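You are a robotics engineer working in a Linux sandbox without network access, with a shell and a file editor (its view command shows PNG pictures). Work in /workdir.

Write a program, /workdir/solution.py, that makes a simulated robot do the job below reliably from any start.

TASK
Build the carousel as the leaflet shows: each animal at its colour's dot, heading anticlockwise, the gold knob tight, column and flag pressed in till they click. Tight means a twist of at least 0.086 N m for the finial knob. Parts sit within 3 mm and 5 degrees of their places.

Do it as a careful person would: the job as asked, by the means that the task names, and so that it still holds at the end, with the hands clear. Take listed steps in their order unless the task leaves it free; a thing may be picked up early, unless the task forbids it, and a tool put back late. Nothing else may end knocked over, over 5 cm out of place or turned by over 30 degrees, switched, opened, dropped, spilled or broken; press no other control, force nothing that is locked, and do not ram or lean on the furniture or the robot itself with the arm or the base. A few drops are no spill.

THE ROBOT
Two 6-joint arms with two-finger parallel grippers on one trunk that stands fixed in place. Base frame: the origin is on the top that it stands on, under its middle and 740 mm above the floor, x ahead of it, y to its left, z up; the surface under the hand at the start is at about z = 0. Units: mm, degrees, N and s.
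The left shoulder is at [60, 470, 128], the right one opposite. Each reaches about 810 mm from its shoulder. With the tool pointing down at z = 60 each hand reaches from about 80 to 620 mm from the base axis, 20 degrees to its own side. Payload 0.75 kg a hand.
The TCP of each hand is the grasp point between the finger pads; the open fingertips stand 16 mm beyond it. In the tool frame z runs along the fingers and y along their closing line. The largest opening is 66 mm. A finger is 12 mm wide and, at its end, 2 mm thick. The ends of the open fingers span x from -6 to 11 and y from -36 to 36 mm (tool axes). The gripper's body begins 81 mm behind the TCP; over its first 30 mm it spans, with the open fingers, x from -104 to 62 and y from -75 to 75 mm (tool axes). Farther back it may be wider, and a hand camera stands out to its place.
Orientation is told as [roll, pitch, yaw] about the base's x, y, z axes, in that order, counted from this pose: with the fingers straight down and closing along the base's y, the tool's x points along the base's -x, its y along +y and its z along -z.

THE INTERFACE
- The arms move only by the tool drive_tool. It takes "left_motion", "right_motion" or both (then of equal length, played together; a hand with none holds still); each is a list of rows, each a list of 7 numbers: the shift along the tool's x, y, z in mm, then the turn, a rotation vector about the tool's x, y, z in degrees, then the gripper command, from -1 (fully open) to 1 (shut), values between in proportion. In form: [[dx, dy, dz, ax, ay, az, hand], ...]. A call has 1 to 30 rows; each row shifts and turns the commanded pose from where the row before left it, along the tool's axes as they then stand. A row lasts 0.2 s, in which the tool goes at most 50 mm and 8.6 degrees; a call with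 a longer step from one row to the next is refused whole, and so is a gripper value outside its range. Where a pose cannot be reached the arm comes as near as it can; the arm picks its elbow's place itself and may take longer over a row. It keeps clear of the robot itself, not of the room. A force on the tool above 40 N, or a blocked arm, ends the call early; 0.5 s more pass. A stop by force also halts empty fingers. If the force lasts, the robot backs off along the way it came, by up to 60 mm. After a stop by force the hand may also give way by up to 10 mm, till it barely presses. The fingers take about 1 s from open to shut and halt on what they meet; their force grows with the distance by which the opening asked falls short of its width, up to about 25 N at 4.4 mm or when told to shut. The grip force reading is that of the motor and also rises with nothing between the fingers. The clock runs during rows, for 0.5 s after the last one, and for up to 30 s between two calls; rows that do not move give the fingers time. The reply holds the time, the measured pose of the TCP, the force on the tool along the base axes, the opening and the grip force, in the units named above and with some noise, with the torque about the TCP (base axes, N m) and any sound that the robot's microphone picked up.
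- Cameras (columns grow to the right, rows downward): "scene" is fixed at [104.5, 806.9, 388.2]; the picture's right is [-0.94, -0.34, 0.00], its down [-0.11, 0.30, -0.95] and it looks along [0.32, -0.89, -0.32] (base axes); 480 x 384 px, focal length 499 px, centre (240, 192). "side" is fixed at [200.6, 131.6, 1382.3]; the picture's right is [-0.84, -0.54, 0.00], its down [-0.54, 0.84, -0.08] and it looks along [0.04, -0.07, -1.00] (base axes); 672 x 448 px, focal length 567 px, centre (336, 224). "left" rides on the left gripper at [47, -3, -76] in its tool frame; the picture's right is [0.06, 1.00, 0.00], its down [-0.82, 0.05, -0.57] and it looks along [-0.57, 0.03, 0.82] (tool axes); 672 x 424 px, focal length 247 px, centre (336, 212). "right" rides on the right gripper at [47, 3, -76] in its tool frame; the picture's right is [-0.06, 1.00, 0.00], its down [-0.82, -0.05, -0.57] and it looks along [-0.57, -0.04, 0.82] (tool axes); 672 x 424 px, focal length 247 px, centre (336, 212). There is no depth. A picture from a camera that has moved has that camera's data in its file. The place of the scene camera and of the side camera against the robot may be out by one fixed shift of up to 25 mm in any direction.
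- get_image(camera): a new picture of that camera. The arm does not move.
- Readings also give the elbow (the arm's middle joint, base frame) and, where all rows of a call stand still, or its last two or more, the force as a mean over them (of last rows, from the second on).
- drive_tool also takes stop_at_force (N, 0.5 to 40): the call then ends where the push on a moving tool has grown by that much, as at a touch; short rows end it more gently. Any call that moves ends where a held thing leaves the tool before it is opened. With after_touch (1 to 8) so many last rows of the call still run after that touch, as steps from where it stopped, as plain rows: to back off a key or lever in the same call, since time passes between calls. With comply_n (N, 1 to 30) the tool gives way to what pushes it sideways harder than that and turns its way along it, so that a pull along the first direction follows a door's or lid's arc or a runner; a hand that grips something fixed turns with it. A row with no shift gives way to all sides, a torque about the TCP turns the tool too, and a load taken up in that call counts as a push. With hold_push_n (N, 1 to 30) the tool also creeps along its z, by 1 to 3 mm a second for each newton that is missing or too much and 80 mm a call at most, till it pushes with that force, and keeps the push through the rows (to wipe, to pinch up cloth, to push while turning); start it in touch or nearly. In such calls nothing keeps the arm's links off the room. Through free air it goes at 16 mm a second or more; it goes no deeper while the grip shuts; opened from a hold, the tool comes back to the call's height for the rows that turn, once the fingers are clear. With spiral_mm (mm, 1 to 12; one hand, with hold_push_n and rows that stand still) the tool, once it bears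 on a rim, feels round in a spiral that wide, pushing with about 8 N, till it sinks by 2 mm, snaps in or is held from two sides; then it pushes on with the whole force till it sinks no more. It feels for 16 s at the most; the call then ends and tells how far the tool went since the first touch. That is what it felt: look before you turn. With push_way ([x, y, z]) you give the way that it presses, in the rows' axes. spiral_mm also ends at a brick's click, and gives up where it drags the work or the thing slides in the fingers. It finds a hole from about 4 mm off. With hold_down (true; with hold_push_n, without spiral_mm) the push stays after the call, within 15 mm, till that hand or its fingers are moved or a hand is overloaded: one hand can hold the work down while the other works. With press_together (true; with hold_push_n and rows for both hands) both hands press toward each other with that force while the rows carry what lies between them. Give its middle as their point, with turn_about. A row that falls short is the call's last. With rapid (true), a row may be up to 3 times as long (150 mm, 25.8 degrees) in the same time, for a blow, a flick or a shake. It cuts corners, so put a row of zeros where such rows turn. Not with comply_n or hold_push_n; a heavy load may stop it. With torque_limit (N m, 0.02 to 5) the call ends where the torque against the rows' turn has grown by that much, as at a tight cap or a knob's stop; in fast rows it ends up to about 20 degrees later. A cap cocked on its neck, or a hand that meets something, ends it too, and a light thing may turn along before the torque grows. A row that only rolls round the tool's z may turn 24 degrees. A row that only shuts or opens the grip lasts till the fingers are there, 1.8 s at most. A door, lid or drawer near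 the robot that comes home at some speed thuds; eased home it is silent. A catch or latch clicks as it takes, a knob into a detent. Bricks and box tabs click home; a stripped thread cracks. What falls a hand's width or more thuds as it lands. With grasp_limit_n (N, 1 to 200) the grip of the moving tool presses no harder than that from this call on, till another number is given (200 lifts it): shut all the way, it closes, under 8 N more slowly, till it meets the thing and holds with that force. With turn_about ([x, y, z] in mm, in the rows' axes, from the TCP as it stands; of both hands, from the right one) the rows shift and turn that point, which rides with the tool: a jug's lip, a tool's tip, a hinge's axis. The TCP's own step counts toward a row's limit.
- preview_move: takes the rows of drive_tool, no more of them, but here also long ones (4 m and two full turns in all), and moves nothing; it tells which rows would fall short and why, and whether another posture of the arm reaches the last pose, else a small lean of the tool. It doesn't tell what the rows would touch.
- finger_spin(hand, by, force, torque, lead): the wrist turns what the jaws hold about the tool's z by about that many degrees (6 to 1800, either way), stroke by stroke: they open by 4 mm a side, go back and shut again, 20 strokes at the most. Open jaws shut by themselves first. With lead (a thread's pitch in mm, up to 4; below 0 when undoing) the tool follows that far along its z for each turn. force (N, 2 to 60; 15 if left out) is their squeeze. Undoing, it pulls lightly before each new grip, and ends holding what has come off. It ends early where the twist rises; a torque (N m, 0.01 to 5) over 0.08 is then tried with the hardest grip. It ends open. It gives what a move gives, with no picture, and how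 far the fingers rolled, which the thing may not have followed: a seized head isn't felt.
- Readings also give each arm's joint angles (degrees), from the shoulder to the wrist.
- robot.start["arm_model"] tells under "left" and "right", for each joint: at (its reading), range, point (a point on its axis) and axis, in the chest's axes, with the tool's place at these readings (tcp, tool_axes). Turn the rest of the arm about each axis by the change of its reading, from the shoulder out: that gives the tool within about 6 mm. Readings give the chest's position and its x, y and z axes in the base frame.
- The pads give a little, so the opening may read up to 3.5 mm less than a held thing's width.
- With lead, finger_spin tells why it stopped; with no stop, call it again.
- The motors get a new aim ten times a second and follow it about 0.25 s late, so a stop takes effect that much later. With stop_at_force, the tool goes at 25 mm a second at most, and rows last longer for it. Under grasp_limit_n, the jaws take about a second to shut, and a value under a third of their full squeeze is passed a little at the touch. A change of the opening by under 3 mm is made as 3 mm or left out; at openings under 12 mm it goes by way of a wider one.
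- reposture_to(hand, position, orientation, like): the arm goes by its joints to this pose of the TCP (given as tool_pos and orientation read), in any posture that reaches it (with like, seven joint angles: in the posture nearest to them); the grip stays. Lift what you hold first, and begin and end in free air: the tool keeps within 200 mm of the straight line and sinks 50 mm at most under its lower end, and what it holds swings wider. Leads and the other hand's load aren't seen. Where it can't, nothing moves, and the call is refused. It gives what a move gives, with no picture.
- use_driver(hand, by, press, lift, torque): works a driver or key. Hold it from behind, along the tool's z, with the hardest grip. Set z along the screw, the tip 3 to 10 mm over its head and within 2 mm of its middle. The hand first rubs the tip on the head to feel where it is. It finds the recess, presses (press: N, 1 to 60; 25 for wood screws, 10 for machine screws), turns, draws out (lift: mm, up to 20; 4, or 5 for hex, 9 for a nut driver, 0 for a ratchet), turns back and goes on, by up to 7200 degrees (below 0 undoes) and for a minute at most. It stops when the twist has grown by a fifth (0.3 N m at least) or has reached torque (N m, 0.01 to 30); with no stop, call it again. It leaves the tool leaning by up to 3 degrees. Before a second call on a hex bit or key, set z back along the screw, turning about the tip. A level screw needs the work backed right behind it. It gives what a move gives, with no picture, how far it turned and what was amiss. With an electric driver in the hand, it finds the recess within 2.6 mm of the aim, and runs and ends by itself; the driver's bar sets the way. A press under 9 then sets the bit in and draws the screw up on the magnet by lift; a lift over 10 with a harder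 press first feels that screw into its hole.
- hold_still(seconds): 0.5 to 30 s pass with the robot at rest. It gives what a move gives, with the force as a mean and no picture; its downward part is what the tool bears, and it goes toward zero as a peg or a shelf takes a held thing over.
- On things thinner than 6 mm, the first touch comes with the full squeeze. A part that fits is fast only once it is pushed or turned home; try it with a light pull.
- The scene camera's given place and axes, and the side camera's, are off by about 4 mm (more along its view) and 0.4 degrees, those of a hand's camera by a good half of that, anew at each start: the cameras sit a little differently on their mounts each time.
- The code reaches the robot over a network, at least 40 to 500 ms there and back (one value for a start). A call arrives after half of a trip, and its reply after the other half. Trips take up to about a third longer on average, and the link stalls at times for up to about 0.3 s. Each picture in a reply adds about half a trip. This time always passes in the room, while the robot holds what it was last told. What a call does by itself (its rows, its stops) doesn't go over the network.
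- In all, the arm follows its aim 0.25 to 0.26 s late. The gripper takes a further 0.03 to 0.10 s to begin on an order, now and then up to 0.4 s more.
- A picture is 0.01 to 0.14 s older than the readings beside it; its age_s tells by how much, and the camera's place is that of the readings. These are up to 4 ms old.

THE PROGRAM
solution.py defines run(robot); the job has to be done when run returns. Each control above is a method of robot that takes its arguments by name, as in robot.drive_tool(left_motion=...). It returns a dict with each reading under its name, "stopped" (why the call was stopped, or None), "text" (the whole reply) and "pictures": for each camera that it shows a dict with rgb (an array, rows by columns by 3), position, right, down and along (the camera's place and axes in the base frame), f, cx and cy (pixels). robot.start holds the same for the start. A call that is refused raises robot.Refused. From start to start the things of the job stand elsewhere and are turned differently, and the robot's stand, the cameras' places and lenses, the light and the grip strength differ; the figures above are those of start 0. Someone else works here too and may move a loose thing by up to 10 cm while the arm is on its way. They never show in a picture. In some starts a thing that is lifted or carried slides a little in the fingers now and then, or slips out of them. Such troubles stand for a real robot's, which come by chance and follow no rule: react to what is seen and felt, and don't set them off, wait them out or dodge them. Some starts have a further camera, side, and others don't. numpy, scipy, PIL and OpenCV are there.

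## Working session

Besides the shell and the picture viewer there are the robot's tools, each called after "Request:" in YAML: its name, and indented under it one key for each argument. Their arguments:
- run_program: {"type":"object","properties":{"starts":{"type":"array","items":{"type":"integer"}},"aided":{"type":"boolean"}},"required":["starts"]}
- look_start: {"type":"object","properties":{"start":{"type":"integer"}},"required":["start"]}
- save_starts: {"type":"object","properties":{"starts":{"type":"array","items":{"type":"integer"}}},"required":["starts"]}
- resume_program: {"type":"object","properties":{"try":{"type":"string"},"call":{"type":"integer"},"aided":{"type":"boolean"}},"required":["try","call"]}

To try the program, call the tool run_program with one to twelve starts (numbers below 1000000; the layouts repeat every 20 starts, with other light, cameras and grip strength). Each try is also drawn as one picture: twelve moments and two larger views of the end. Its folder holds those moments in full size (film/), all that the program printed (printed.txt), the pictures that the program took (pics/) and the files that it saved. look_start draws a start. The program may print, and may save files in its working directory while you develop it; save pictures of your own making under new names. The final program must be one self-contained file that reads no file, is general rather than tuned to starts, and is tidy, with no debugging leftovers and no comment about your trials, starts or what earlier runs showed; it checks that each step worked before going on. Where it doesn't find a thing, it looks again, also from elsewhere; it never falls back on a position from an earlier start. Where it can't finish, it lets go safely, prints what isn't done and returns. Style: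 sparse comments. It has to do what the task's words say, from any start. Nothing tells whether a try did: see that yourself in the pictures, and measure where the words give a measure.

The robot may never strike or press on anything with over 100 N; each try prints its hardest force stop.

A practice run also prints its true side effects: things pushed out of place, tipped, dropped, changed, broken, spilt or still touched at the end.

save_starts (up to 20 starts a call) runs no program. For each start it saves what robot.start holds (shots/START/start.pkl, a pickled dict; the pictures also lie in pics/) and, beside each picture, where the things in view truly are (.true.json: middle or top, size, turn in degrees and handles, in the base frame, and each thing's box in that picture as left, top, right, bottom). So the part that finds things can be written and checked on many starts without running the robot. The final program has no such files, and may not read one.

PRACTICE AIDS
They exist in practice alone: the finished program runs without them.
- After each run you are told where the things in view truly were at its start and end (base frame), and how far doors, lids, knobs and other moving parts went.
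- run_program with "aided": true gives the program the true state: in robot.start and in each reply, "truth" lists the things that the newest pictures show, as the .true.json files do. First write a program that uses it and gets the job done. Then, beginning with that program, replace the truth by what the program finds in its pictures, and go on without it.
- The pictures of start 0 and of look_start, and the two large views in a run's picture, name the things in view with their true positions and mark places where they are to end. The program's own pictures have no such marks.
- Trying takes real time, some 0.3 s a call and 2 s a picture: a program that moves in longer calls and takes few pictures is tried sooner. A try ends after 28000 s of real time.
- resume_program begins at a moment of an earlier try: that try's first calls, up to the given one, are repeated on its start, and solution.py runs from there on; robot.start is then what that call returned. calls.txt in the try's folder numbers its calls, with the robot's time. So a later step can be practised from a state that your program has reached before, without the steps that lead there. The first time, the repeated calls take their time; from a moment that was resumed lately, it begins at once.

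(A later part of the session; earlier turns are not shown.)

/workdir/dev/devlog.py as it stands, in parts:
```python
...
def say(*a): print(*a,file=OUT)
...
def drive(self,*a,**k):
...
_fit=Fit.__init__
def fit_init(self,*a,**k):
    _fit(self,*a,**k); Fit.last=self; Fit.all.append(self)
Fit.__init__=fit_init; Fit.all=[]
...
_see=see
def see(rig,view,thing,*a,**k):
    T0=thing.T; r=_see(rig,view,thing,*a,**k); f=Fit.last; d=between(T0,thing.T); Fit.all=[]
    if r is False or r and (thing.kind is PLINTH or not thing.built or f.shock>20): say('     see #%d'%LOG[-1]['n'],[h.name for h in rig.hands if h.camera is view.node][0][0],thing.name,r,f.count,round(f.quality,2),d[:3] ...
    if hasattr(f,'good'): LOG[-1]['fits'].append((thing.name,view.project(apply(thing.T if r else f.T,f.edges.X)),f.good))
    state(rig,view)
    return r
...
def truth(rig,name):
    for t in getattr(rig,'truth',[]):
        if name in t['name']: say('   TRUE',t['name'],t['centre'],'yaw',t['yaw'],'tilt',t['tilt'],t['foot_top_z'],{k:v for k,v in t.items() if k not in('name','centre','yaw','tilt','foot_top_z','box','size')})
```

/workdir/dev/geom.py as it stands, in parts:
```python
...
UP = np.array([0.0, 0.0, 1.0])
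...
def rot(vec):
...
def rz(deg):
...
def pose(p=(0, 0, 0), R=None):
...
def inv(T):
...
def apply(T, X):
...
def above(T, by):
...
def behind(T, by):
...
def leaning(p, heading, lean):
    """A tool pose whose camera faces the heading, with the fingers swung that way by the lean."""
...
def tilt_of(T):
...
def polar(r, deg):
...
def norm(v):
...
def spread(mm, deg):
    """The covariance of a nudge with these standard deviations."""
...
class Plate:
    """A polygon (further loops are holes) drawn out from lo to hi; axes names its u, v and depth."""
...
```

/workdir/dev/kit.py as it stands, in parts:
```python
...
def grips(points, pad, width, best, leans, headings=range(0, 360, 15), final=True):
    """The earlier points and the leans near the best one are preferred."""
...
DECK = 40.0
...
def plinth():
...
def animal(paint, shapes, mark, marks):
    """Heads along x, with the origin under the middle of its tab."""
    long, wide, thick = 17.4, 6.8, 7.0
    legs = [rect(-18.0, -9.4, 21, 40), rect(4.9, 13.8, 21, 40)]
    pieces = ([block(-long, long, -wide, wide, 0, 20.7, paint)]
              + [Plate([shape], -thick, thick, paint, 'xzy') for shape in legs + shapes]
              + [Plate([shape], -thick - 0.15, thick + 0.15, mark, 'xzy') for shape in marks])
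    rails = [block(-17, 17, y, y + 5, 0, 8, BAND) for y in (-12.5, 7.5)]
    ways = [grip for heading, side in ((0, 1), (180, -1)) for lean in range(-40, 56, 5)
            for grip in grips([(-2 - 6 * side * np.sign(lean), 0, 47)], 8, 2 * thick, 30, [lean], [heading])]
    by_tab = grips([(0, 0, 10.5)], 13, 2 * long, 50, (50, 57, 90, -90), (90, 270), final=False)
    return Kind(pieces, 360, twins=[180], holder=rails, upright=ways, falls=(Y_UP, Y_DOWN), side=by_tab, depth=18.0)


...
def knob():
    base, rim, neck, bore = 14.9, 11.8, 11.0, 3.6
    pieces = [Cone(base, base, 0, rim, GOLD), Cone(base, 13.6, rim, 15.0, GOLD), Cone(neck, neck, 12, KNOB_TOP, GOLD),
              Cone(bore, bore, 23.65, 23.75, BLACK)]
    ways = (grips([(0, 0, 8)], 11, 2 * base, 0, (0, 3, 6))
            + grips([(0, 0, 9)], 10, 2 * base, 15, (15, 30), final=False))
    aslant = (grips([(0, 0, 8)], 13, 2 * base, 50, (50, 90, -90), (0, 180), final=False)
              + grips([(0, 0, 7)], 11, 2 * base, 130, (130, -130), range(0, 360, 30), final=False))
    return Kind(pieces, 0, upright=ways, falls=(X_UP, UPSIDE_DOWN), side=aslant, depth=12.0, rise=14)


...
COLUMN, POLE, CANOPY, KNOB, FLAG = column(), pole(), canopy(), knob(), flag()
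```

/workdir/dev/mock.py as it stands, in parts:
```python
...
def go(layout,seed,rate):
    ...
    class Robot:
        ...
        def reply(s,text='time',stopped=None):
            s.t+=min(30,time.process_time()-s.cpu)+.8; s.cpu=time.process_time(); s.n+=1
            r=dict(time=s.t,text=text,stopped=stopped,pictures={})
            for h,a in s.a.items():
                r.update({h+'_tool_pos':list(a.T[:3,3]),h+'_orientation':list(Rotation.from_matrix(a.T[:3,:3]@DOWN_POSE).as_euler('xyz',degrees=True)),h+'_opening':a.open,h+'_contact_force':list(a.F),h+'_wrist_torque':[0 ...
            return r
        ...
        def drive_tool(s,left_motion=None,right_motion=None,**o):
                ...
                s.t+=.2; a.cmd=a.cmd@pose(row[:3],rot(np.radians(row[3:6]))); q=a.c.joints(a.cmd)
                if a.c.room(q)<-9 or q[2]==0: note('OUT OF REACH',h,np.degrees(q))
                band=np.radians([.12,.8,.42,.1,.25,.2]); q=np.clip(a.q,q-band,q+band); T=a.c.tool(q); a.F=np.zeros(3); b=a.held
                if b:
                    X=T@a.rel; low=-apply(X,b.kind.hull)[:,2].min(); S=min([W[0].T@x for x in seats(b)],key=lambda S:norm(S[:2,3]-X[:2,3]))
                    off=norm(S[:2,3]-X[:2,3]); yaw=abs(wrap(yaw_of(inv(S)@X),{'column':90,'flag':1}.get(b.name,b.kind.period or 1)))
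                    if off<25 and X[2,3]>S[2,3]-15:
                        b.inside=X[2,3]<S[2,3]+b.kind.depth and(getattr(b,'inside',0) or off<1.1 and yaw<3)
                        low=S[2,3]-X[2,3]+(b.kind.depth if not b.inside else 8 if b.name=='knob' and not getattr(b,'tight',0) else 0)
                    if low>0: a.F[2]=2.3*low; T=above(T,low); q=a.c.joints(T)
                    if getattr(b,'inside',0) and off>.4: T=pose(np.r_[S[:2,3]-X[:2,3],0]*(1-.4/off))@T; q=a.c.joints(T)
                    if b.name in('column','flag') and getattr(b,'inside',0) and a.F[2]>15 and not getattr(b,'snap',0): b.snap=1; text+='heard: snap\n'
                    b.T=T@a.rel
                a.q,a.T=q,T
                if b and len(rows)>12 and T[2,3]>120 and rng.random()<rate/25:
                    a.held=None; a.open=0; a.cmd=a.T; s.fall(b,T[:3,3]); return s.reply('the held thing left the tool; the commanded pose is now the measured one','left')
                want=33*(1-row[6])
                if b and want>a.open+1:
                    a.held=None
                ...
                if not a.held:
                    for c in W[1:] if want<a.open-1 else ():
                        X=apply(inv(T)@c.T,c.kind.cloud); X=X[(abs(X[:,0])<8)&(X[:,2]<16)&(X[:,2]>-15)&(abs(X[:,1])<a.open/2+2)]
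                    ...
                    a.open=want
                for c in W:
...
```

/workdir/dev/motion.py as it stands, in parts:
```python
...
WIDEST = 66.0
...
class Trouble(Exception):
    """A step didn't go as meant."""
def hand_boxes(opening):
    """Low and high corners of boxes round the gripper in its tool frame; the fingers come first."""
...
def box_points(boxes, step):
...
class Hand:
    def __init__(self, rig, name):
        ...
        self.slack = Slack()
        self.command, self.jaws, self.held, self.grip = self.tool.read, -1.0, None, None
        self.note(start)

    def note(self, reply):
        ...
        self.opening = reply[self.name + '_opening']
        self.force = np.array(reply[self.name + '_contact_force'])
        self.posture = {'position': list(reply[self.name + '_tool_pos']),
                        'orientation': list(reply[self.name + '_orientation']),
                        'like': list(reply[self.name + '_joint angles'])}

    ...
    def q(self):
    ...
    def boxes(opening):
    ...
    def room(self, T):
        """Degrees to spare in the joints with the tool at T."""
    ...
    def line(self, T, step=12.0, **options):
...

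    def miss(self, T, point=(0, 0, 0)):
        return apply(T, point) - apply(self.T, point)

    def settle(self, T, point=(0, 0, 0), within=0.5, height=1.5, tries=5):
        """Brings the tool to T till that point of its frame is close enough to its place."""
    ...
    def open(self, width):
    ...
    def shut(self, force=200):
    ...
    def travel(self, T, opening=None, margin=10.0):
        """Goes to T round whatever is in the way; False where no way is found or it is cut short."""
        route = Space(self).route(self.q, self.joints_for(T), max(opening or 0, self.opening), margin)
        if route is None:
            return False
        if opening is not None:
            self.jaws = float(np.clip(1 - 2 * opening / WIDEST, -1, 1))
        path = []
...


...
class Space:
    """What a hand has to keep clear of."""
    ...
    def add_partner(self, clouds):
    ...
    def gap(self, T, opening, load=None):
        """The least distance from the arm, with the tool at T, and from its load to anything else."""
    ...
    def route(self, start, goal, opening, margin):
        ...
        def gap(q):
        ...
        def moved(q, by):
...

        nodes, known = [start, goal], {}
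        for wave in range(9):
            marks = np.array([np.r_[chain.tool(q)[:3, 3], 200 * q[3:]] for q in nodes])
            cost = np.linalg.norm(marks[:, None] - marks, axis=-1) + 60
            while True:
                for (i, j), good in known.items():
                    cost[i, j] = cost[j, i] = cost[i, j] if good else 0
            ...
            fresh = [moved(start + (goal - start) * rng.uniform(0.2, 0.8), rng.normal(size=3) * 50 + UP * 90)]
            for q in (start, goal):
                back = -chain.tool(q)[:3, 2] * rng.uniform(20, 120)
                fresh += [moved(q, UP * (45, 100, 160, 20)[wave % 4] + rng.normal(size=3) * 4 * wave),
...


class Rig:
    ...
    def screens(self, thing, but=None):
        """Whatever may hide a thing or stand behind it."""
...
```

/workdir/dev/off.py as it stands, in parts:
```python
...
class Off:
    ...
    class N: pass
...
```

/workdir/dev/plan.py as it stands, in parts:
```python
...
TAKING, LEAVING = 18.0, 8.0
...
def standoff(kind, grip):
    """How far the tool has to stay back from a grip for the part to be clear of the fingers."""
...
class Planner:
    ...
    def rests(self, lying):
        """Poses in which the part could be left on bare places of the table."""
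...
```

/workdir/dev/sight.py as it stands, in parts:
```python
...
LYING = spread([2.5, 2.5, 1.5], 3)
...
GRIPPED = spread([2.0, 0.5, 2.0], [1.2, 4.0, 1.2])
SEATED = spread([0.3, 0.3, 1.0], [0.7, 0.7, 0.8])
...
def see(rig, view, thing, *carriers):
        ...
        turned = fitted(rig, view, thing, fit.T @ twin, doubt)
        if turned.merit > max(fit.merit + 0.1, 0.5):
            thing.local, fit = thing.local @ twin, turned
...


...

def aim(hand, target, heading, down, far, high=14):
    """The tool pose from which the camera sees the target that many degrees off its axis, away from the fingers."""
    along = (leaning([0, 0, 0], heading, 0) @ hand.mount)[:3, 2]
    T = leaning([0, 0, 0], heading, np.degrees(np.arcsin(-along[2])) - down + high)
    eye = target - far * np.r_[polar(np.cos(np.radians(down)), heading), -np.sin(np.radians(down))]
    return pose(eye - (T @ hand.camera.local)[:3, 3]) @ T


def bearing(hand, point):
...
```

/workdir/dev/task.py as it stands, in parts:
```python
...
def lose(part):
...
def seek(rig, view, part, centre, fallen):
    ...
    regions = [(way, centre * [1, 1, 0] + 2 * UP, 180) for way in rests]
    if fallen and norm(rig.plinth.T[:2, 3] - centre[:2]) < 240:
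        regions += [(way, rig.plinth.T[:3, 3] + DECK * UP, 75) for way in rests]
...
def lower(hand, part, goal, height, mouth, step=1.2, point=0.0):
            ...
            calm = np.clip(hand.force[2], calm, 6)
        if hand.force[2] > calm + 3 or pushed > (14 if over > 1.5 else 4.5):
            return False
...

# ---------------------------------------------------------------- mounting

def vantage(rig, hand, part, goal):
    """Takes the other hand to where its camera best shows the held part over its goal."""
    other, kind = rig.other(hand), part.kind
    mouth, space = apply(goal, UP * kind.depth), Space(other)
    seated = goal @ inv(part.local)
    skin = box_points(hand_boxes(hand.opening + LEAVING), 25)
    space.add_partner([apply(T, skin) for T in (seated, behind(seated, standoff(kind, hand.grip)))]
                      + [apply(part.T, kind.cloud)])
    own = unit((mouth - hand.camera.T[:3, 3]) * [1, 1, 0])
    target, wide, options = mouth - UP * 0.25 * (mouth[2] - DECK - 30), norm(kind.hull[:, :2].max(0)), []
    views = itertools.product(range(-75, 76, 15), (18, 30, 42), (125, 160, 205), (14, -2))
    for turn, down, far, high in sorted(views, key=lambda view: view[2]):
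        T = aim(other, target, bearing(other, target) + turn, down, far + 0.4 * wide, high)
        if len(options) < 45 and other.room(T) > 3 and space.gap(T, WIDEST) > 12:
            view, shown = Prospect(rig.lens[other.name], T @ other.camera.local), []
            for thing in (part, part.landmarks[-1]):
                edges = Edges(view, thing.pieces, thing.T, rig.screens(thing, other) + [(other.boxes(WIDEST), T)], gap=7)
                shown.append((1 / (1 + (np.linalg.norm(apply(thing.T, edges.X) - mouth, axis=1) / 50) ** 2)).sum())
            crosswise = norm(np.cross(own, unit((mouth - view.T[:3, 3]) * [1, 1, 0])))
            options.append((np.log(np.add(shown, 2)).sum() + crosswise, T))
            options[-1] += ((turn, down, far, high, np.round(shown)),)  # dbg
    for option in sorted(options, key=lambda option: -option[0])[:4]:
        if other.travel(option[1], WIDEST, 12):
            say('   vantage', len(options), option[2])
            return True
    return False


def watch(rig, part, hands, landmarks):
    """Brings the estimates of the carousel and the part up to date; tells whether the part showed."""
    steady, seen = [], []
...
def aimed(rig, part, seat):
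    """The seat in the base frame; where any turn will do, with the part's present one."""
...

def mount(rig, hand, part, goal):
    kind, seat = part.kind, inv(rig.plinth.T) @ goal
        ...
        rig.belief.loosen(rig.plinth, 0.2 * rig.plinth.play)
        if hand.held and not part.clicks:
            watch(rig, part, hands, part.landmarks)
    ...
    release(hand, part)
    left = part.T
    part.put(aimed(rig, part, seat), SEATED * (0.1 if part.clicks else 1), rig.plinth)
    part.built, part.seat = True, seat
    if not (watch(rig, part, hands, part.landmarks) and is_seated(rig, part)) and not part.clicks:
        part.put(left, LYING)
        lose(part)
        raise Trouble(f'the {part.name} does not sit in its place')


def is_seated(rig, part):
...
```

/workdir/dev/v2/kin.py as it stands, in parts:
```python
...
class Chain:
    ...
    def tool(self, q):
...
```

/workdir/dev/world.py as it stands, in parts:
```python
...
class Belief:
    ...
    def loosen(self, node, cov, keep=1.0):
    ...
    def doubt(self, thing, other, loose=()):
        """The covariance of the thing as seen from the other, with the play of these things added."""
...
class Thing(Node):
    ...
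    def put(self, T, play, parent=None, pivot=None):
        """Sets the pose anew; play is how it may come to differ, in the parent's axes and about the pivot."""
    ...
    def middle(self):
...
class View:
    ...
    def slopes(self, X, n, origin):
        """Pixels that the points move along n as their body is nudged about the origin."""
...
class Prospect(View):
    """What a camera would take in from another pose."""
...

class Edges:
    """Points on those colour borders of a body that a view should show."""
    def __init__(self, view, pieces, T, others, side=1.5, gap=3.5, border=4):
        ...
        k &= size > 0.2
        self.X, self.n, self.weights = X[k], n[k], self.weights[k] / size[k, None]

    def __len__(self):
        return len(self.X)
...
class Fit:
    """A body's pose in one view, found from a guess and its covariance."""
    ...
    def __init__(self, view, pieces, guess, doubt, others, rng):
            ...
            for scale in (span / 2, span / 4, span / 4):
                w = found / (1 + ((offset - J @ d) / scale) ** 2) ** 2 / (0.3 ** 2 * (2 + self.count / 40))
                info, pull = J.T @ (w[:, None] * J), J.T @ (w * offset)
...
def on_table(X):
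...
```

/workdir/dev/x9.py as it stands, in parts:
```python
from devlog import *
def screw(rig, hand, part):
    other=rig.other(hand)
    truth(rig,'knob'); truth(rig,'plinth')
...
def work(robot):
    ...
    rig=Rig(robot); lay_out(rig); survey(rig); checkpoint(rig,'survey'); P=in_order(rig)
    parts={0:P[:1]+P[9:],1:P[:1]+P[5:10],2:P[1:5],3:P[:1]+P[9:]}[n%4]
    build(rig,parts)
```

View /tmp/m.png

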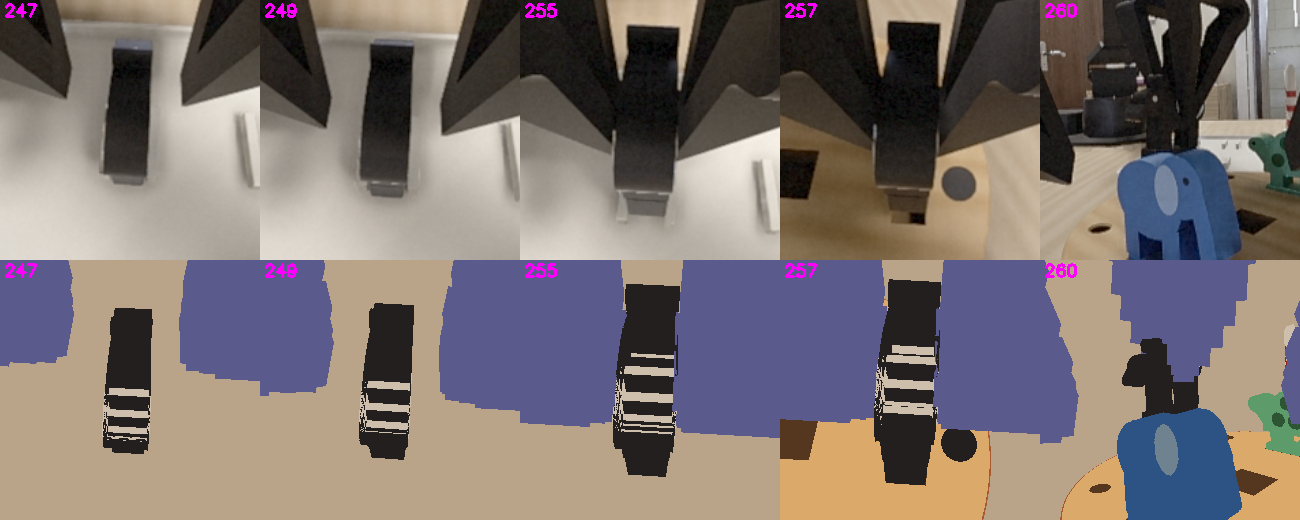

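```bash
cd /workdir/dev; export OMP_NUM_THREADS=1 OPENBLAS_NUM_THREADS=1
python3 - <<'E'
s=open('kit.py').read()
s=s.replace("""+ [Plate([shape], -thick - 0.15, thick + 0.15, mark, 'xzy') for shape in marks])""",
"""+ [Plate([shape], y, y + 0.15, mark, 'xzy') for shape in marks for y in (-thick - 0.15, thick)])""")
s=s.replace("""    by_tab = grips([(0, 0, 10.5)], 13, 2 * long, 50, (50, 57, 90, -90), (90, 270), final=False)
""","""    by_tab = [grip for y in (-1, 1) for lean, z in ((45, 6), (50, 7), (55, 8), (90, 10), (-90, 10))
              for grip in grips([(0, 1.5 * y * (lean == abs(lean)), z)], 16, 2 * long, 50, [lean], [-90 * y], False)]
""")
s=s.replace("grips([(0, 0, 8)], 11, 2 * base, 0, (0, 3, 6))","grips([(0, 0, 8)], 12, 2 * base, 0, (0, 3, 6))")
open('kit.py','w').write(s)

s=open('world.py').read()
s=s.replace("""class Edges:""","""def edge_weight(count):
    \"\"\"What one of so many border points tells, in pixels to the power of -2.\"\"\"
    return 1 / (0.3 ** 2 * (2 + count / 40))


class Edges:""")
s=s.replace("w = found / (1 + ((offset - J @ d) / scale) ** 2) ** 2 / (0.3 ** 2 * (2 + self.count / 40))","w = found / (1 + ((offset - J @ d) / scale) ** 2) ** 2 * edge_weight(self.count)")
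s=s.replace("        self.X, self.n, self.weights = X[k], n[k], self.weights[k] / size[k, None]\n","        self.X, self.n, self.weights = X[k], n[k], self.weights[k] / size[k, None]\n        self.backed = (who[k, :2] >= 0).all(1)\n")
open('world.py','w').write(s)

s=open('sight.py').read()
s=s.replace("if turned.merit > max(fit.merit + 0.1, 0.5):","if turned.merit > max(fit.merit + 0.15, 0.55):")
s=s.replace('''def aim(hand, target, heading, down, far, high=14):
    """The tool pose from which the camera sees the target that many degrees off its axis, away from the fingers."""
    along = (leaning([0, 0, 0], heading, 0) @ hand.mount)[:3, 2]
    T = leaning([0, 0, 0], heading, np.degrees(np.arcsin(-along[2])) - down + high)
    eye = target - far * np.r_[polar(np.cos(np.radians(down)), heading), -np.sin(np.radians(down))]
    return pose(eye - (T @ hand.camera.local)[:3, 3]) @ T
''','''def aim(hand, target, heading, down, far, high=14, roll=0):
    """The tool pose from which the camera sees the target that many degrees off its axis, away from the fingers."""
    along = (leaning([0, 0, 0], heading, 0) @ hand.mount)[:3, 2]
    sight = np.r_[polar(np.cos(np.radians(down)), heading), -np.sin(np.radians(down))]
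    T = leaning([0, 0, 0], heading, np.degrees(np.arcsin(-along[2])) - down + high)
    T = pose(R=rot(sight * np.radians(roll))) @ T
    return pose(target - far * sight - (T @ hand.camera.local)[:3, 3]) @ T


def foresee(view, thing, others, origin):
    """The information that a view should give on a thing's pose about an origin; the room is a poor backdrop."""
    edges = Edges(view, thing.pieces, thing.T, others, gap=7)
    X, eye = apply(thing.T, edges.X), view.node.T[:3, 3]
    clear = edges.backed | on_table(eye + (X - eye) * eye[2] / np.maximum(eye[2] - X[:, 2:], 1))
    J = view.slopes(X, edges.n, origin)
    return J.T @ (J * np.where(clear, 2, 0.6)[:, None]) * edge_weight(2 * len(X)) * (len(X) > 14)
''')
open('sight.py','w').write(s)

s=open('motion.py').read()
s=s.replace("""        self.force = np.array(reply[self.name + '_contact_force'])
""","""        self.force = np.array(reply[self.name + '_contact_force'])
        self.twist = -self.tool.read[:3, 2] @ reply[self.name + '_wrist_torque']
""")
s=s.replace("""    def miss(self""","""    def roll(self, by, step, lead=0.0, **options):
        \"\"\"Turns the wrist alone, by that step a row, and advances by the lead with each turn.\"\"\"
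        turns = np.linspace(0, by, int(np.ceil(abs(by) / step)) + 1)[1:]
        return self.drive([self.command @ pose(UP * lead * turn / 360, rz(turn)) for turn in turns], **options)

    def miss(self""")
open('motion.py','w').write(s)

s=open('task.py').read()
a=s.index('def vantage'); b=s.index('def watch')
s=s[:a]+'''def vantage(rig, hand, part, goal):
    """Takes the other hand to where its camera tells most about the held part's foot over its goal."""
    other, kind, rng, space = rig.other(hand), part.kind, rig.rng, Space(rig.other(hand))
    seated, foot = goal @ inv(part.local), part.T[:3, 3]
    skin = box_points(hand_boxes(hand.opening + LEAVING), 25)
    stations = [seated, behind(seated, standoff(kind, hand.grip))]
    stations += [seated @ pose(R=rz(turn)) for turn in range(0, 360, 20) if kind is KNOB]
    space.add_partner([apply(T, skin) for T in stations] + [apply(part.T, kind.cloud)])
    known = np.linalg.inv(rig.belief.doubt(part, rig.plinth) + spread(0.3, 0.3))
    target, options = foot - UP * 0.3 * (foot[2] - DECK), []
    for way in rng.uniform([-80, 12, 110, -15, -180], [80, 55, 250, 20, 180], (2500, 5)):
        T = aim(other, target, bearing(other, target) + way[0], *way[1:])
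        if other.room(T) > 4 and space.gap(T, WIDEST) > 14:
            view, blur = Prospect(rig.lens[other.name], T @ other.camera.local), 0
            for thing, least in ((part, spread(30, 30)), (part.landmarks[-1], spread(3, 1))):
                others = rig.screens(thing, other) + [(other.boxes(WIDEST), T)]
                blur = blur + np.linalg.inv(foresee(view, thing, others, foot) + np.linalg.inv(least))
            left = np.diag(np.linalg.inv(known + np.linalg.inv(blur))) @ [1, 1, 0.3, 400, 400, 200]
            options.append((left * (1 + abs(way[4]) / 900), T))
            options[-1] += (way,)  # dbg
            if len(options) == 70:
                break
    for option in sorted(options, key=lambda option: option[0])[:6]:
        if other.travel(option[1], WIDEST, 12):
            say('   vantage', len(options), np.round(option[2]), '%.2f' % np.sqrt(option[0]))
            return True
    return False


'''+s[b:]
s=s.replace("if hand.force[2] > calm + 3 or pushed > (14 if over > 1.5 else 4.5):","if hand.force[2] > calm + 3 or pushed > (16 if over > 1.5 else 8):")
a=s.index('def screw'); b=s.index('def mount')
s=s[:a]+'''def regrip(rig, hand, knob, seat, hands):
    """Lets go of the knob, rolls the wrist back and takes it again by its middle."""
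    hand.line(hand.T, free=False)
    hand.held = None
    knob.put(pose(UP * (knob.T[2, 3] - seat[2, 3])) @ aimed(rig, knob, seat), ON_THREAD, rig.plinth)
    hand.open(hand.grip.width + LEAVING + 4)
    hand.roll(-STROKE / 2 - np.degrees(hand.q[5]), 8)
    rig.belief.loosen(rig.plinth, 0.3 * rig.plinth.play)
    watch(rig, knob, hands, knob.landmarks)
    T = pose(knob.T[:3, 3] - apply(hand.T, hand.grip.point)) @ hand.T
    say('   regrip', hand.miss(T), 'knob over %.1f tilt %.1f' % (knob.T[2, 3] - seat[2, 3], 180 - tilt_of(hand.T)))
    hand.settle(T, within=0.9, height=1.2, tries=3)
    hand.shut()
    say('   opening', hand.opening, hand.miss(T))
    knob.put(knob.T, GRIPPED, hand.frame, UP * 8)
    hand.held = knob


def screw(rig, hand, knob, seat, hands):
    for stroke in range(12):
        start = hand.q[5]
        hand.roll(10, 5, PITCH)
        free = hand.twist
        done = hand.roll(STROKE / 2 - np.degrees(hand.q[5]), 5, PITCH, torque_limit=0.1)
        say('   stroke', done, 'rolled %.0f' % np.degrees(hand.q[5] - start), 'twist %.2f %.2f' % (free, hand.twist), hand.force)
        truth(rig, 'knob'); truth(rig, 'plinth')  # dbg
        if not done:
            for _ in range(14):
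                hand.roll(1, 1, rest=2)
                say('   nudge %.1f twist %.2f' % (np.degrees(hand.q[5] - start), hand.twist), hand.force)
                truth(rig, 'knob'); truth(rig, 'plinth')  # dbg
            return
        regrip(rig, hand, knob, seat, hands)
    raise Trouble('the knob does not get tight')


'''+s[b:]
s=s.replace("screw(rig, hand, part)\n","screw(rig, hand, part, seat, hands)\n")
s=s.replace("# ---------------------------------------------------------------- mounting\n","# ---------------------------------------------------------------- mounting\n\nPITCH, STROKE = 2.0, 270.0\nON_THREAD = spread([0.3, 0.3, 1.2], 0.7)\n\n")
s=s.replace("hand.grip.point","inv(hand.grip.T)[:3, 3]")
s=s.replace("""    if fallen and norm(""","""    if fallen and part.T[2, 3] > 12:
        regions += [(rests[0], part.T[:3, 3], 20)]
    if fallen and norm(""")
s=s.replace("""    left = part.T
    part.put(aimed(rig, part, seat), SEATED * (0.1 if part.clicks else 1), rig.plinth)
    part.built, part.seat = True, seat
    if not (watch(rig, part, hands, part.landmarks) and is_seated(rig, part)) and not part.clicks:
        part.put(left, LYING)
        lose(part)
        raise Trouble(f'the {part.name} does not sit in its place')
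""","""    part.put(aimed(rig, part, seat), SEATED * (0.1 if part.clicks else 1), rig.plinth)
    part.built, part.seat = True, seat
    if not (watch(rig, part, hands, part.landmarks) and is_seated(rig, part)) and not part.clicks:
        part.put(part.T, LYING)
        lose(part)
        raise Trouble(f'the {part.name} does not sit in its place')
""")
open('task.py','w').write(s)
s=open('devlog.py').read()
s=s.replace("    _fit(self,*a,**k); Fit.last=self;","    _fit(self,*a,**k); Fit.last=self;")
s=s.replace("T0=thing.T; r=_see(rig,view,thing,*a,**k); f=Fit.last;","T0=thing.T; Fit.all=[]; r=_see(rig,view,thing,*a,**k); f=([x for x in Fit.all if hasattr(x,'shock')] or Fit.all or [Fit.last])[0];")
s=s.replace("say('   TRUE',t['name'],t['centre'],'yaw',t['yaw'],'tilt',t['tilt'],t['foot_top_z'],{k:v for k,v in t.items() if k not in('name','centre','yaw','tilt','foot_top_z','box','size')})","say('   TRUE',name,t['centre'],'yaw',t['yaw'],'tilt',t['tilt'])")
open('devlog.py','w').write(s)
s=open('x9.py').read(); a=s.index('def screw'); b=s.index('_sq=')
open('x9.py','w').write(s[:a]+s[b:])
s=open('xm.py').read(); a=s.index('def screw'); b=s.index('def run')
open('xm.py','w').write(s[:a]+s[b:])

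s=open('mock.py').read()
s=s.replace("for c in W[1:] if want","for c in W[:0:-1] if want")
s=s.replace("""(b.kind.depth if not b.inside else 8 if b.name=='knob' and not getattr(b,'tight',0) else 0)""","""(b.kind.depth if not b.inside else max(0,6-getattr(b,'turn',0)/180) if b.name=='knob' else 0)
                        if b.name=='knob' and b.inside and row[5]>.4:
                            b.turn=getattr(b,'turn',0)+row[5]; low=max(low,0) if b.turn>1080 else S[2,3]-X[2,3]+6-b.turn/180; T=above(T,min(low,0))
                            a.tw=max(0,b.turn-1080)*.03+.03; b.tight=a.tw>.13
                            if a.tw>.03+o.get('torque_limit',9): a.cmd=a.T; return s.reply('twist; the commanded pose is now the measured one','twist')""")
s=s.replace("h+'_wrist_torque':[0,0,0]","h+'_wrist_torque':[0,0,getattr(a,'tw',0)]")
open('mock.py','w').write(s)
E
python3 /tmp/sc.py | grep side | head -4; python3 build.py geom kin kit world motion sight plan task devlog xm; python3 mock.py 2 & python3 mock.py 11; wait; grep -h "vantage\|stroke\|regrip" /tmp/mock/2_0/out.txt; grep -h "vantage" /tmp/mock/11_0/out.txt
```

```text
tiger side 10 0 []
turtle side 10 6 [(-1.9, -1.9, -90, 45), (0.1, -0.6, -90, 50), (0.8, -0.6, -90, 55), (-1.9, -1.9, 90, 45), (0.1, -0.6, 90, 50), (0.8, -0.6, 90, 55)]
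tapir side 10 2 [(1.0, -0.6, -90, 45), (1.0, -0.6, 90, 45)]
elephant side 10 6 [(-1.8, -1.8, -90, 45), (0.1, -0.6, -90, 50), (2.2, -0.6, -90, 55), (-1.8, -1.8, 90, 45), (0.1, -0.6, 90, 50), (2.2, -0.6, 90, 55)]
layout 2 seed 0 t=1325 calls 733 cpu 160 seated 12 knocks 0
     TROUBLE the knob does not go home
layout 11 seed 0 t=1289 calls 699 cpu 162 seated 12 knocks 0
     TROUBLE the left arm finds no way out
     TROUBLE the left arm finds no way out
     TROUBLE the left arm finds no way out
     TROUBLE the left arm finds no way out
   vantage 70 [ -3.  38. 186.  16. 117.] 0.50
   vantage 70 [-52.  20. 174.  12. -40.] 0.40
   vantage 70 [ 60.  48. 212.   8. -14.] 0.39
   vantage 70 [ 38.  14. 163. -13.  60.] 0.36
   vantage 65 [ 37.  32. 207.  20. -17.] 0.37
   vantage 4 [ 67.  26. 245.  11. -25.] 0.61
   vantage 70 [  44.   38.  166.   17. -140.] 0.51
   vantage 63 [  50.   37.  225.   16. -115.] 0.54
   vantage 70 [  51.   45.  212.    3. -139.] 0.53
   vantage 38 [ -2.  38. 237.  15. 109.] 0.58
   vantage 70 [-65.  32. 237.  18. -22.] 0.50
   vantage 70 [ 44.  33. 180.  17. 157.] 0.59
   stroke True rolled 133 twist 0.03 0.03 [0. 0. 0.]
   regrip [ 0.93  0.56 -0.02] knob over 5.2 tilt 6.3
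   stroke True rolled 270 twist 0.03 0.03 [0. 0. 0.]
   regrip [ 1.07  0.65 -0.01] knob over 3.8 tilt 6.6
   stroke True rolled 270 twist 0.03 0.03 [0. 0. 0.]
   regrip [ 1.02  0.65 -0.01] knob over 2.3 tilt 6.7
   stroke True rolled 270 twist 0.03 0.03 [0. 0. 0.]
   regrip [ 0.99  0.63 -0.01] knob over 0.8 tilt 6.6
   stroke False rolled 140 twist 0.03 0.23 [0. 0. 0.]
   vantage 70 [ 12.  33. 198.  10. 165.] 0.88
   stroke False rolled 10 twist 0.94 1.09 [0. 0. 0.]
   vantage 70 [-52.  51. 208.  14. 166.] 0.50
   vantage 70 [ 32.  40. 153.  18. 146.] 0.51
   vantage 70 [-18.  21. 201.   8. -32.] 0.40
   vantage 49 [   3.   41.  175.   14. -139.] 0.36
   vantage 70 [  61.   40.  184.   10. -155.] 0.40
   vantage 2 [ 76.  25. 248.  -5. -76.] 0.79
   vantage 70 [ 39.  47. 217.  -4. 112.] 0.44
   vantage 70 [-46.  28. 203.  -8.  40.] 0.53
   vantage 70 [ -1.  28. 168.  18.  93.] 0.50
   vantage 63 [  76.   33.  175.   15. -114.] 0.51
   vantage 15 [ -2.  43. 215.   2. 138.] 0.56
   vantage 70 [ 35.  31. 229.  14.  -1.] 0.50
   vantage 70 [  9.  29. 184.  18. 148.] 0.65
   vantage 70 [  -8.   49.  170.    7. -175.] 0.52
```

```bash
cd /workdir/dev; grep -n "TROUBLE\|plan\|vantage" /tmp/mock/11_0/out.txt | grep -B4 -A2 TROUBLE | cut -c1-130; grep -B12 "does not go home" /tmp/mock/2_0/out.txt | cut -c1-120
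```

```text
59:plan column right fetch True [200.   91.   22.4] lean 15 t=87
65:plan column right held True [200.01  91.01  22.4 ] lean 15 t=102
68:   vantage 70 [ 32.  40. 153.  18. 146.] 0.51
78:plan column right held True [200.01  91.01  22.4 ] lean 15 t=129
79:TROUBLE the left arm finds no way out
80:plan column right held True [200.01  91.01  22.4 ] lean 15 t=129
81:TROUBLE the left arm finds no way out
82:plan column right held True [200.01  91.01  22.4 ] lean 15 t=129
83:TROUBLE the left arm finds no way out
84:plan column right held True [200.01  91.01  22.4 ] lean 15 t=129
85:TROUBLE the left arm finds no way out
86:plan column right held True [200.01  91.01  22.4 ] lean 15 t=129
89:   vantage 70 [-18.  21. 201.   8. -32.] 0.40
   nudge 146.5 twist 0.44 [0. 0. 0.]
   nudge 147.5 twist 0.47 [0. 0. 0.]
   nudge 148.5 twist 0.50 [0. 0. 0.]
   nudge 149.5 twist 0.53 [0. 0. 0.]
   nudge 150.5 twist 0.56 [0. 0. 0.]
   nudge 151.5 twist 0.59 [0. 0. 0.]
   nudge 152.5 twist 0.62 [0. 0. 0.]
   nudge 153.5 twist 0.65 [0. 0. 0.]
     see #646 r plinth True 49 0.85 [-0.03  0.    0.  ] [-0. -0.  0.] chi 0
     see #646 r knob True 48 0.85 [ 0.01 -0.04 -0.01] [-0.03 -0.   -0.  ] chi 0
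     see #647 l knob True 74 0.85 [-0.  0. -0.] [ 0.    0.01 -0.  ] chi 0
   misfit [0.28 0.22 0.02] [-8.14 -9.29  0.  ]
TROUBLE the knob does not go home
```

```bash
cd /workdir/dev; export OMP_NUM_THREADS=1 OPENBLAS_NUM_THREADS=1
python3 - <<'E'
s=open('motion.py').read()
s=s.replace("""        if route is None:
            return False
""","""        if route is None:
            return False
        self.trail = route
""")
s=s.replace("self.command, self.jaws, self.held, self.grip = self.tool.read, -1.0, None, None","self.command, self.jaws, self.trail, self.held, self.grip = self.tool.read, -1.0, [], None, None")
s=s.replace("""            for q in (start, goal):
                back""","""            if wave == 2:
                fresh += hand.trail + [np.r_[goal[:3], start[3:]], np.r_[start[:3], goal[3:]]]
            if wave > 3:
                fresh += [moved(start + (goal - start) * rng.uniform(size=6), rng.normal(size=3) * 60 + UP * 60)]
            for q in (start, goal):
                back""")
s=s.replace("for wave in range(9):","for wave in range(12):")
open('motion.py','w').write(s)
s=open('task.py').read()
s=s.replace("[-80, 12, 110, -15, -180], [80, 55, 250, 20, 180]","[-80, 12, 110, -15, -130], [80, 55, 250, 20, 130]").replace("abs(way[4]) / 900","abs(way[4]) / 600")
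s=s.replace("        hand.roll(10, 5, PITCH)\n","        hand.roll(10, 5, PITCH, grasp_limit_n=12)\n").replace("""tries=3)
    hand.shut()
    say('   opening', hand.opening, hand""","""tries=3)
    hand.shut(12)
    say('   opening', hand.opening, hand""")
s=s.replace("if hand.held and not part.clicks:","if kind is not KNOB and not part.clicks:")
s=s.replace("""    while True:
        z, miss""","""    while True:
        z, miss""")
open('task.py','w').write(s)
s=open('x9.py').read()
s=s.replace("parts={0:P[:1]+P[9:],1:P[:1]+P[5:10],2:P[1:5],3:P[:1]+P[9:]}[n%4]","parts=P[:5] if n in(2,11) else P[:1]+P[9:]")
open('x9.py','w').write(s)
E
python3 build.py geom kin kit world motion sight plan task devlog x9; python3 mock.py 17 & python3 mock.py 11; wait
```

```text
layout 11 seed 0 t=502 calls 283 cpu 53 seated 5 knocks 0
layout 17 seed 0 t=546 calls 284 cpu 59 seated 4 knocks 0
```

Request:
run_program:
  starts: [2,11,3,10,17,5]
  aided: true

```text
start 2: the program ran to its end; ended at 1276 s after 844 calls; force stops 0; side effects: none; picture: runs/016_start2/film.png
truly, at the start (base frame, mm): carousel plinth middle [363.0, 27.0, 20.0], turned -28.0 degrees; wooden elephant middle [242.0, 361.0, 37.0], turned -90.0 degrees; wooden tiger middle [242.0, 255.0, 37.0], turned -90.0 degrees; wooden turtle middle [307.0, 362.0, 33.0], turned -90.0 degrees; wooden tapir middle [307.0, 251.0, 36.0], turned -90.0 degrees; striped pole middle [392.0, 394.0, 63.0], turned 180.0 degrees; striped pole middle [392.0, 338.0, 63.0], turned 180.0 degrees; striped pole middle [392.0, 282.0, 63.0], turned 180.0 degrees; striped pole middle [392.0, 226.0, 63.0], turned 180.0 degrees; carousel canopy middle [353.0, -288.0, 24.0], turned -176.0 degrees; centre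 column middle [249.0, -176.0, 82.0], turned -96.0 degrees; finial knob middle [222.0, -253.0, 16.0], turned 174.0 degrees; pennant flag middle [223.0, -338.0, 28.0], turned -96.0 degrees; carousel parts tray middle [322.0, 310.0, 13.0], turned -90.0 degrees; carousel parts tray middle [322.0, -264.0, 10.0], turned -96.0 degrees; carousel leaflet middle [597.0, 30.0, 133.0], turned -90.0 degrees
truly, at the end (base frame, mm): carousel plinth middle [366.0, 27.0, 20.0], turned -28.0 degrees; wooden elephant middle [344.0, -24.0, 55.0], turned -27.0 degrees; wooden tiger middle [415.0, 1.0, 55.0], turned 63.0 degrees; wooden turtle middle [390.0, 76.0, 51.0], turned 152.0 degrees; wooden tapir middle [316.0, 49.0, 54.0], turned -118.0 degrees; striped pole middle [392.0, 394.0, 63.0], turned 180.0 degrees; striped pole middle [392.0, 338.0, 63.0], turned 180.0 degrees; striped pole middle [392.0, 282.0, 63.0], turned 180.0 degrees; striped pole middle [392.0, 226.0, 63.0], turned 180.0 degrees; carousel canopy middle [353.0, -288.0, 24.0], turned -176.0 degrees; centre column middle [366.0, 27.0, 100.0], turned -119.0 degrees; finial knob middle [222.0, -253.0, 16.0], turned 174.0 degrees; pennant flag middle [223.0, -338.0, 28.0], turned -96.0 degrees; carousel parts tray middle [322.0, 310.0, 13.0], turned -90.0 degrees; carousel leaflet middle [597.0, 30.0, 133.0], turned -90.0 degrees; carousel parts tray middle [322.0, -264.0, 10.0], turned -96.0 degrees

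start 11: the program ran to its end; ended at 636 s after 328 calls; force stops 0; side effects: none; picture: runs/016_start11/film.png
truly, at the start (base frame, mm): carousel plinth middle [200.0, 91.0, 20.0], turned -99.0 degrees; wooden elephant middle [211.0, 400.0, 37.0], turned -91.0 degrees; wooden tiger middle [209.0, 294.0, 37.0], turned -91.0 degrees; wooden turtle middle [276.0, 400.0, 33.0], turned -91.0 degrees; wooden tapir middle [273.0, 289.0, 36.0], turned -91.0 degrees; striped pole middle [361.0, 430.0, 63.0], turned 179.0 degrees; striped pole middle [360.0, 374.0, 63.0], turned 179.0 degrees; striped pole middle [359.0, 318.0, 63.0], turned 179.0 degrees; striped pole middle [358.0, 262.0, 63.0], turned 179.0 degrees; carousel canopy middle [284.0, -224.0, 24.0], turned -170.0 degrees; centre column middle [168.0, -124.0, 82.0], turned -90.0 degrees; finial knob middle [150.0, -204.0, 16.0], turned -180.0 degrees; pennant flag middle [161.0, -288.0, 28.0], turned -90.0 degrees; carousel parts tray middle [250.0, -204.0, 10.0], turned -90.0 degrees; carousel leaflet middle [547.0, 80.0, 133.0], turned -90.0 degrees; carousel parts tray middle [290.0, 348.0, 13.0], turned -91.0 degrees
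truly, at the end (base frame, mm): carousel plinth middle [201.0, 92.0, 20.0], turned -99.0 degrees; wooden elephant middle [146.0, 96.0, 55.0], turned -99.0 degrees; wooden tiger middle [192.0, 38.0, 55.0], turned -9.0 degrees; wooden turtle middle [256.0, 85.0, 51.0], turned 80.0 degrees; wooden tapir middle [206.0, 146.0, 54.0], turned 171.0 degrees; striped pole middle [361.0, 430.0, 63.0], turned 179.0 degrees; striped pole middle [360.0, 374.0, 63.0], turned 179.0 degrees; striped pole middle [359.0, 318.0, 63.0], turned 179.0 degrees; striped pole middle [358.0, 262.0, 63.0], turned 179.0 degrees; carousel canopy middle [284.0, -224.0, 24.0], turned -170.0 degrees; centre column middle [201.0, 92.0, 100.0], turned -99.0 degrees; finial knob middle [150.0, -204.0, 16.0], turned -180.0 degrees; pennant flag middle [161.0, -288.0, 28.0], turned -90.0 degrees; carousel parts tray middle [290.0, 348.0, 13.0], turned -91.0 degrees; carousel leaflet middle [547.0, 80.0, 133.0], turned -90.0 degrees; carousel parts tray middle [250.0, -204.0, 10.0], turned -90.0 degrees

start 3: the program ran to its end; ended at 1184 s after 847 calls; force stops 1, the hardest at 48 N; side effects: mgr flag is still touched; picture: runs/016_start3/film.png
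truly, at the start (base frame, mm): carousel plinth middle [346.0, 40.0, 20.0], turned 75.0 degrees; wooden elephant middle [242.0, 361.0, 37.0], turned -90.0 degrees; wooden tiger middle [242.0, 255.0, 37.0], turned -90.0 degrees; wooden turtle middle [307.0, 363.0, 33.0], turned -90.0 degrees; wooden tapir middle [307.0, 251.0, 36.0], turned -90.0 degrees; striped pole middle [392.0, 394.0, 63.0], turned -180.0 degrees; striped pole middle [392.0, 338.0, 63.0], turned -180.0 degrees; striped pole middle [392.0, 282.0, 63.0], turned -180.0 degrees; striped pole middle [392.0, 226.0, 63.0], turned -180.0 degrees; carousel canopy middle [353.0, -273.0, 24.0], turned -165.0 degrees; centre column middle [230.0, -183.0, 82.0], turned -85.0 degrees; finial knob middle [218.0, -264.0, 16.0], turned -175.0 degrees; pennant flag middle [235.0, -347.0, 28.0], turned -85.0 degrees; carousel parts tray middle [318.0, -256.0, 10.0], turned -85.0 degrees; carousel parts tray middle [322.0, 310.0, 13.0], turned -90.0 degrees; carousel leaflet middle [589.0, 70.0, 133.0], turned -89.0 degrees
truly, at the end (base frame, mm): carousel plinth middle [339.0, 27.0, 20.0], turned 74.0 degrees; wooden elephant middle [242.0, 361.0, 37.0], turned -90.0 degrees; wooden tiger middle [242.0, 255.0, 37.0], turned -90.0 degrees; wooden turtle middle [307.0, 363.0, 33.0], turned -90.0 degrees; wooden tapir middle [307.0, 251.0, 36.0], turned -90.0 degrees; striped pole middle [392.0, 394.0, 63.0], turned -180.0 degrees; striped pole middle [392.0, 338.0, 63.0], turned -180.0 degrees; striped pole middle [392.0, 282.0, 63.0], turned -180.0 degrees; striped pole middle [392.0, 226.0, 63.0], turned -180.0 degrees; carousel canopy middle [339.0, 26.0, 145.0], turned -106.0 degrees; centre column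 middle [339.0, 27.0, 100.0], turned -104.0 degrees; finial knob middle [339.0, 27.0, 177.0], turned -113.0 degrees; pennant flag middle [350.0, 35.0, 230.0], turned 45.0 degrees; carousel leaflet middle [589.0, 70.0, 133.0], turned -89.0 degrees; carousel parts tray middle [322.0, 310.0, 13.0], turned -90.0 degrees; carousel parts tray middle [318.0, -256.0, 10.0], turned -85.0 degrees

start 10: the program ran to its end; ended at 704 s after 318 calls; force stops 0; side effects: mgr finial is still touched; picture: runs/016_start10/film.png
truly, at the start (base frame, mm): carousel plinth middle [248.0, -52.0, 20.0], turned -15.0 degrees; wooden elephant middle [242.0, 261.0, 37.0], turned -90.0 degrees; wooden tiger middle [242.0, 155.0, 37.0], turned -90.0 degrees; wooden turtle middle [307.0, 262.0, 33.0], turned -90.0 degrees; wooden tapir middle [307.0, 151.0, 36.0], turned -90.0 degrees; striped pole middle [392.0, 294.0, 63.0], turned 180.0 degrees; striped pole middle [392.0, 238.0, 63.0], turned 180.0 degrees; striped pole middle [392.0, 182.0, 63.0], turned 180.0 degrees; striped pole middle [392.0, 126.0, 63.0], turned 180.0 degrees; carousel canopy middle [360.0, -386.0, 24.0], turned -175.0 degrees; centre column middle [254.0, -276.0, 82.0], turned -95.0 degrees; finial knob middle [228.0, -354.0, 16.0], turned 175.0 degrees; pennant flag middle [231.0, -438.0, 28.0], turned -95.0 degrees; carousel parts tray middle [322.0, 210.0, 13.0], turned -90.0 degrees; carousel leaflet middle [593.0, -87.0, 133.0], turned -92.0 degrees; carousel parts tray middle [328.0, -363.0, 10.0], turned -95.0 degrees
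truly, at the end (base frame, mm): carousel plinth middle [213.0, -330.0, 106.0], turned -121.0 degrees; wooden elephant middle [242.0, 261.0, 37.0], turned -90.0 degrees; wooden tiger middle [242.0, 155.0, 37.0], turned -90.0 degrees; wooden turtle middle [307.0, 262.0, 33.0], turned -90.0 degrees; wooden tapir middle [307.0, 151.0, 36.0], turned -90.0 degrees; striped pole middle [392.0, 294.0, 63.0], turned 180.0 degrees; striped pole middle [392.0, 238.0, 63.0], turned 180.0 degrees; striped pole middle [392.0, 182.0, 63.0], turned 180.0 degrees; striped pole middle [392.0, 126.0, 63.0], turned 180.0 degrees; carousel canopy middle [216.0, -332.0, 231.0], turned 152.0 degrees; centre column middle [215.0, -331.0, 185.0], turned 151.0 degrees; finial knob middle [217.0, -332.0, 263.0], turned 68.0 degrees; pennant flag middle [231.0, -438.0, 28.0], turned -95.0 degrees; carousel parts tray middle [328.0, -363.0, 10.0], turned -95.0 degrees; carousel parts tray middle [322.0, 210.0, 13.0], turned -90.0 degrees; carousel leaflet middle [593.0, -87.0, 133.0], turned -92.0 degrees

start 17: the program ran to its end; ended at 873 s after 507 calls; force stops 0; side effects: none; picture: runs/016_start17/film.png
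truly, at the start (base frame, mm): carousel plinth middle [352.0, -12.0, 20.0], turned 29.0 degrees; wooden elephant middle [253.0, 308.0, 37.0], turned -90.0 degrees; wooden tiger middle [253.0, 202.0, 37.0], turned -90.0 degrees; wooden turtle middle [318.0, 310.0, 33.0], turned -90.0 degrees; wooden tapir middle [318.0, 198.0, 36.0], turned -90.0 degrees; striped pole middle [403.0, 341.0, 63.0], turned 180.0 degrees; striped pole middle [403.0, 285.0, 63.0], turned 180.0 degrees; striped pole middle [403.0, 229.0, 63.0], turned 180.0 degrees; striped pole middle [403.0, 173.0, 63.0], turned 180.0 degrees; carousel canopy middle [351.0, -327.0, 24.0], turned -176.0 degrees; centre column middle [247.0, -215.0, 82.0], turned -96.0 degrees; finial knob middle [220.0, -292.0, 16.0], turned 174.0 degrees; pennant flag middle [221.0, -377.0, 28.0], turned -96.0 degrees; carousel parts tray middle [320.0, -304.0, 10.0], turned -96.0 degrees; carousel parts tray middle [333.0, 257.0, 13.0], turned -90.0 degrees; carousel leaflet middle [597.0, -20.0, 133.0], turned -90.0 degrees
truly, at the end (base frame, mm): carousel plinth middle [351.0, -14.0, 20.0], turned 29.0 degrees; wooden elephant middle [253.0, 308.0, 37.0], turned -90.0 degrees; wooden tiger middle [253.0, 202.0, 37.0], turned -90.0 degrees; wooden turtle middle [318.0, 310.0, 33.0], turned -90.0 degrees; wooden tapir middle [318.0, 198.0, 36.0], turned -90.0 degrees; striped pole middle [403.0, 341.0, 63.0], turned 180.0 degrees; striped pole middle [403.0, 285.0, 63.0], turned 180.0 degrees; striped pole middle [403.0, 229.0, 63.0], turned 180.0 degrees; striped pole middle [403.0, 173.0, 63.0], turned 180.0 degrees; carousel canopy middle [351.0, -14.0, 145.0], turned -150.0 degrees; centre column middle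 [351.0, -14.0, 100.0], turned -61.0 degrees; finial knob middle [423.0, -246.0, 16.0], turned -117.0 degrees; pennant flag middle [221.0, -377.0, 28.0], turned -96.0 degrees; carousel parts tray middle [320.0, -304.0, 10.0], turned -96.0 degrees; carousel parts tray middle [333.0, 257.0, 13.0], turned -90.0 degrees; carousel leaflet middle [597.0, -20.0, 133.0], turned -90.0 degrees

start 5: the program ran to its end; ended at 858 s after 627 calls; force stops 5, the hardest at 41 N; side effects: mgr flag is still touched; picture: runs/016_start5/film.png
truly, at the start (base frame, mm): carousel plinth middle [253.0, 78.0, 20.0], turned -15.0 degrees; wooden elephant middle [249.0, 404.0, 37.0], turned -89.0 degrees; wooden tiger middle [251.0, 299.0, 37.0], turned -89.0 degrees; wooden turtle middle [314.0, 408.0, 33.0], turned -89.0 degrees; wooden tapir middle [316.0, 296.0, 36.0], turned -89.0 degrees; striped pole middle [398.0, 441.0, 63.0], turned -179.0 degrees; striped pole middle [399.0, 385.0, 63.0], turned -179.0 degrees; striped pole middle [401.0, 329.0, 63.0], turned -179.0 degrees; striped pole middle [402.0, 273.0, 63.0], turned -179.0 degrees; carousel canopy middle [343.0, -229.0, 24.0], turned -170.0 degrees; centre column middle [227.0, -130.0, 82.0], turned -90.0 degrees; finial knob middle [209.0, -210.0, 16.0], turned -180.0 degrees; pennant flag middle [220.0, -294.0, 28.0], turned -90.0 degrees; carousel parts tray middle [309.0, -209.0, 10.0], turned -90.0 degrees; carousel leaflet middle [588.0, 105.0, 133.0], turned -91.0 degrees; carousel parts tray middle [330.0, 356.0, 13.0], turned -89.0 degrees
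truly, at the end (base frame, mm): carousel plinth middle [234.0, 77.0, 20.0], turned -29.0 degrees; wooden elephant middle [249.0, 404.0, 37.0], turned -89.0 degrees; wooden tiger middle [251.0, 299.0, 37.0], turned -89.0 degrees; wooden turtle middle [314.0, 408.0, 33.0], turned -89.0 degrees; wooden tapir middle [316.0, 296.0, 36.0], turned -89.0 degrees; striped pole middle [398.0, 441.0, 63.0], turned -179.0 degrees; striped pole middle [399.0, 385.0, 63.0], turned -179.0 degrees; striped pole middle [401.0, 329.0, 63.0], turned -179.0 degrees; striped pole middle [402.0, 273.0, 63.0], turned -179.0 degrees; carousel canopy middle [235.0, 76.0, 145.0], turned -120.0 degrees; centre column middle [234.0, 77.0, 100.0], turned -119.0 degrees; finial knob middle [234.0, 77.0, 177.0], turned 119.0 degrees; pennant flag middle [239.0, 84.0, 230.0], turned 61.0 degrees; carousel parts tray middle [330.0, 356.0, 13.0], turned -89.0 degrees; carousel parts tray middle [309.0, -210.0, 10.0], turned -90.0 degrees; carousel leaflet middle [588.0, 105.0, 133.0], turned -91.0 degrees
```

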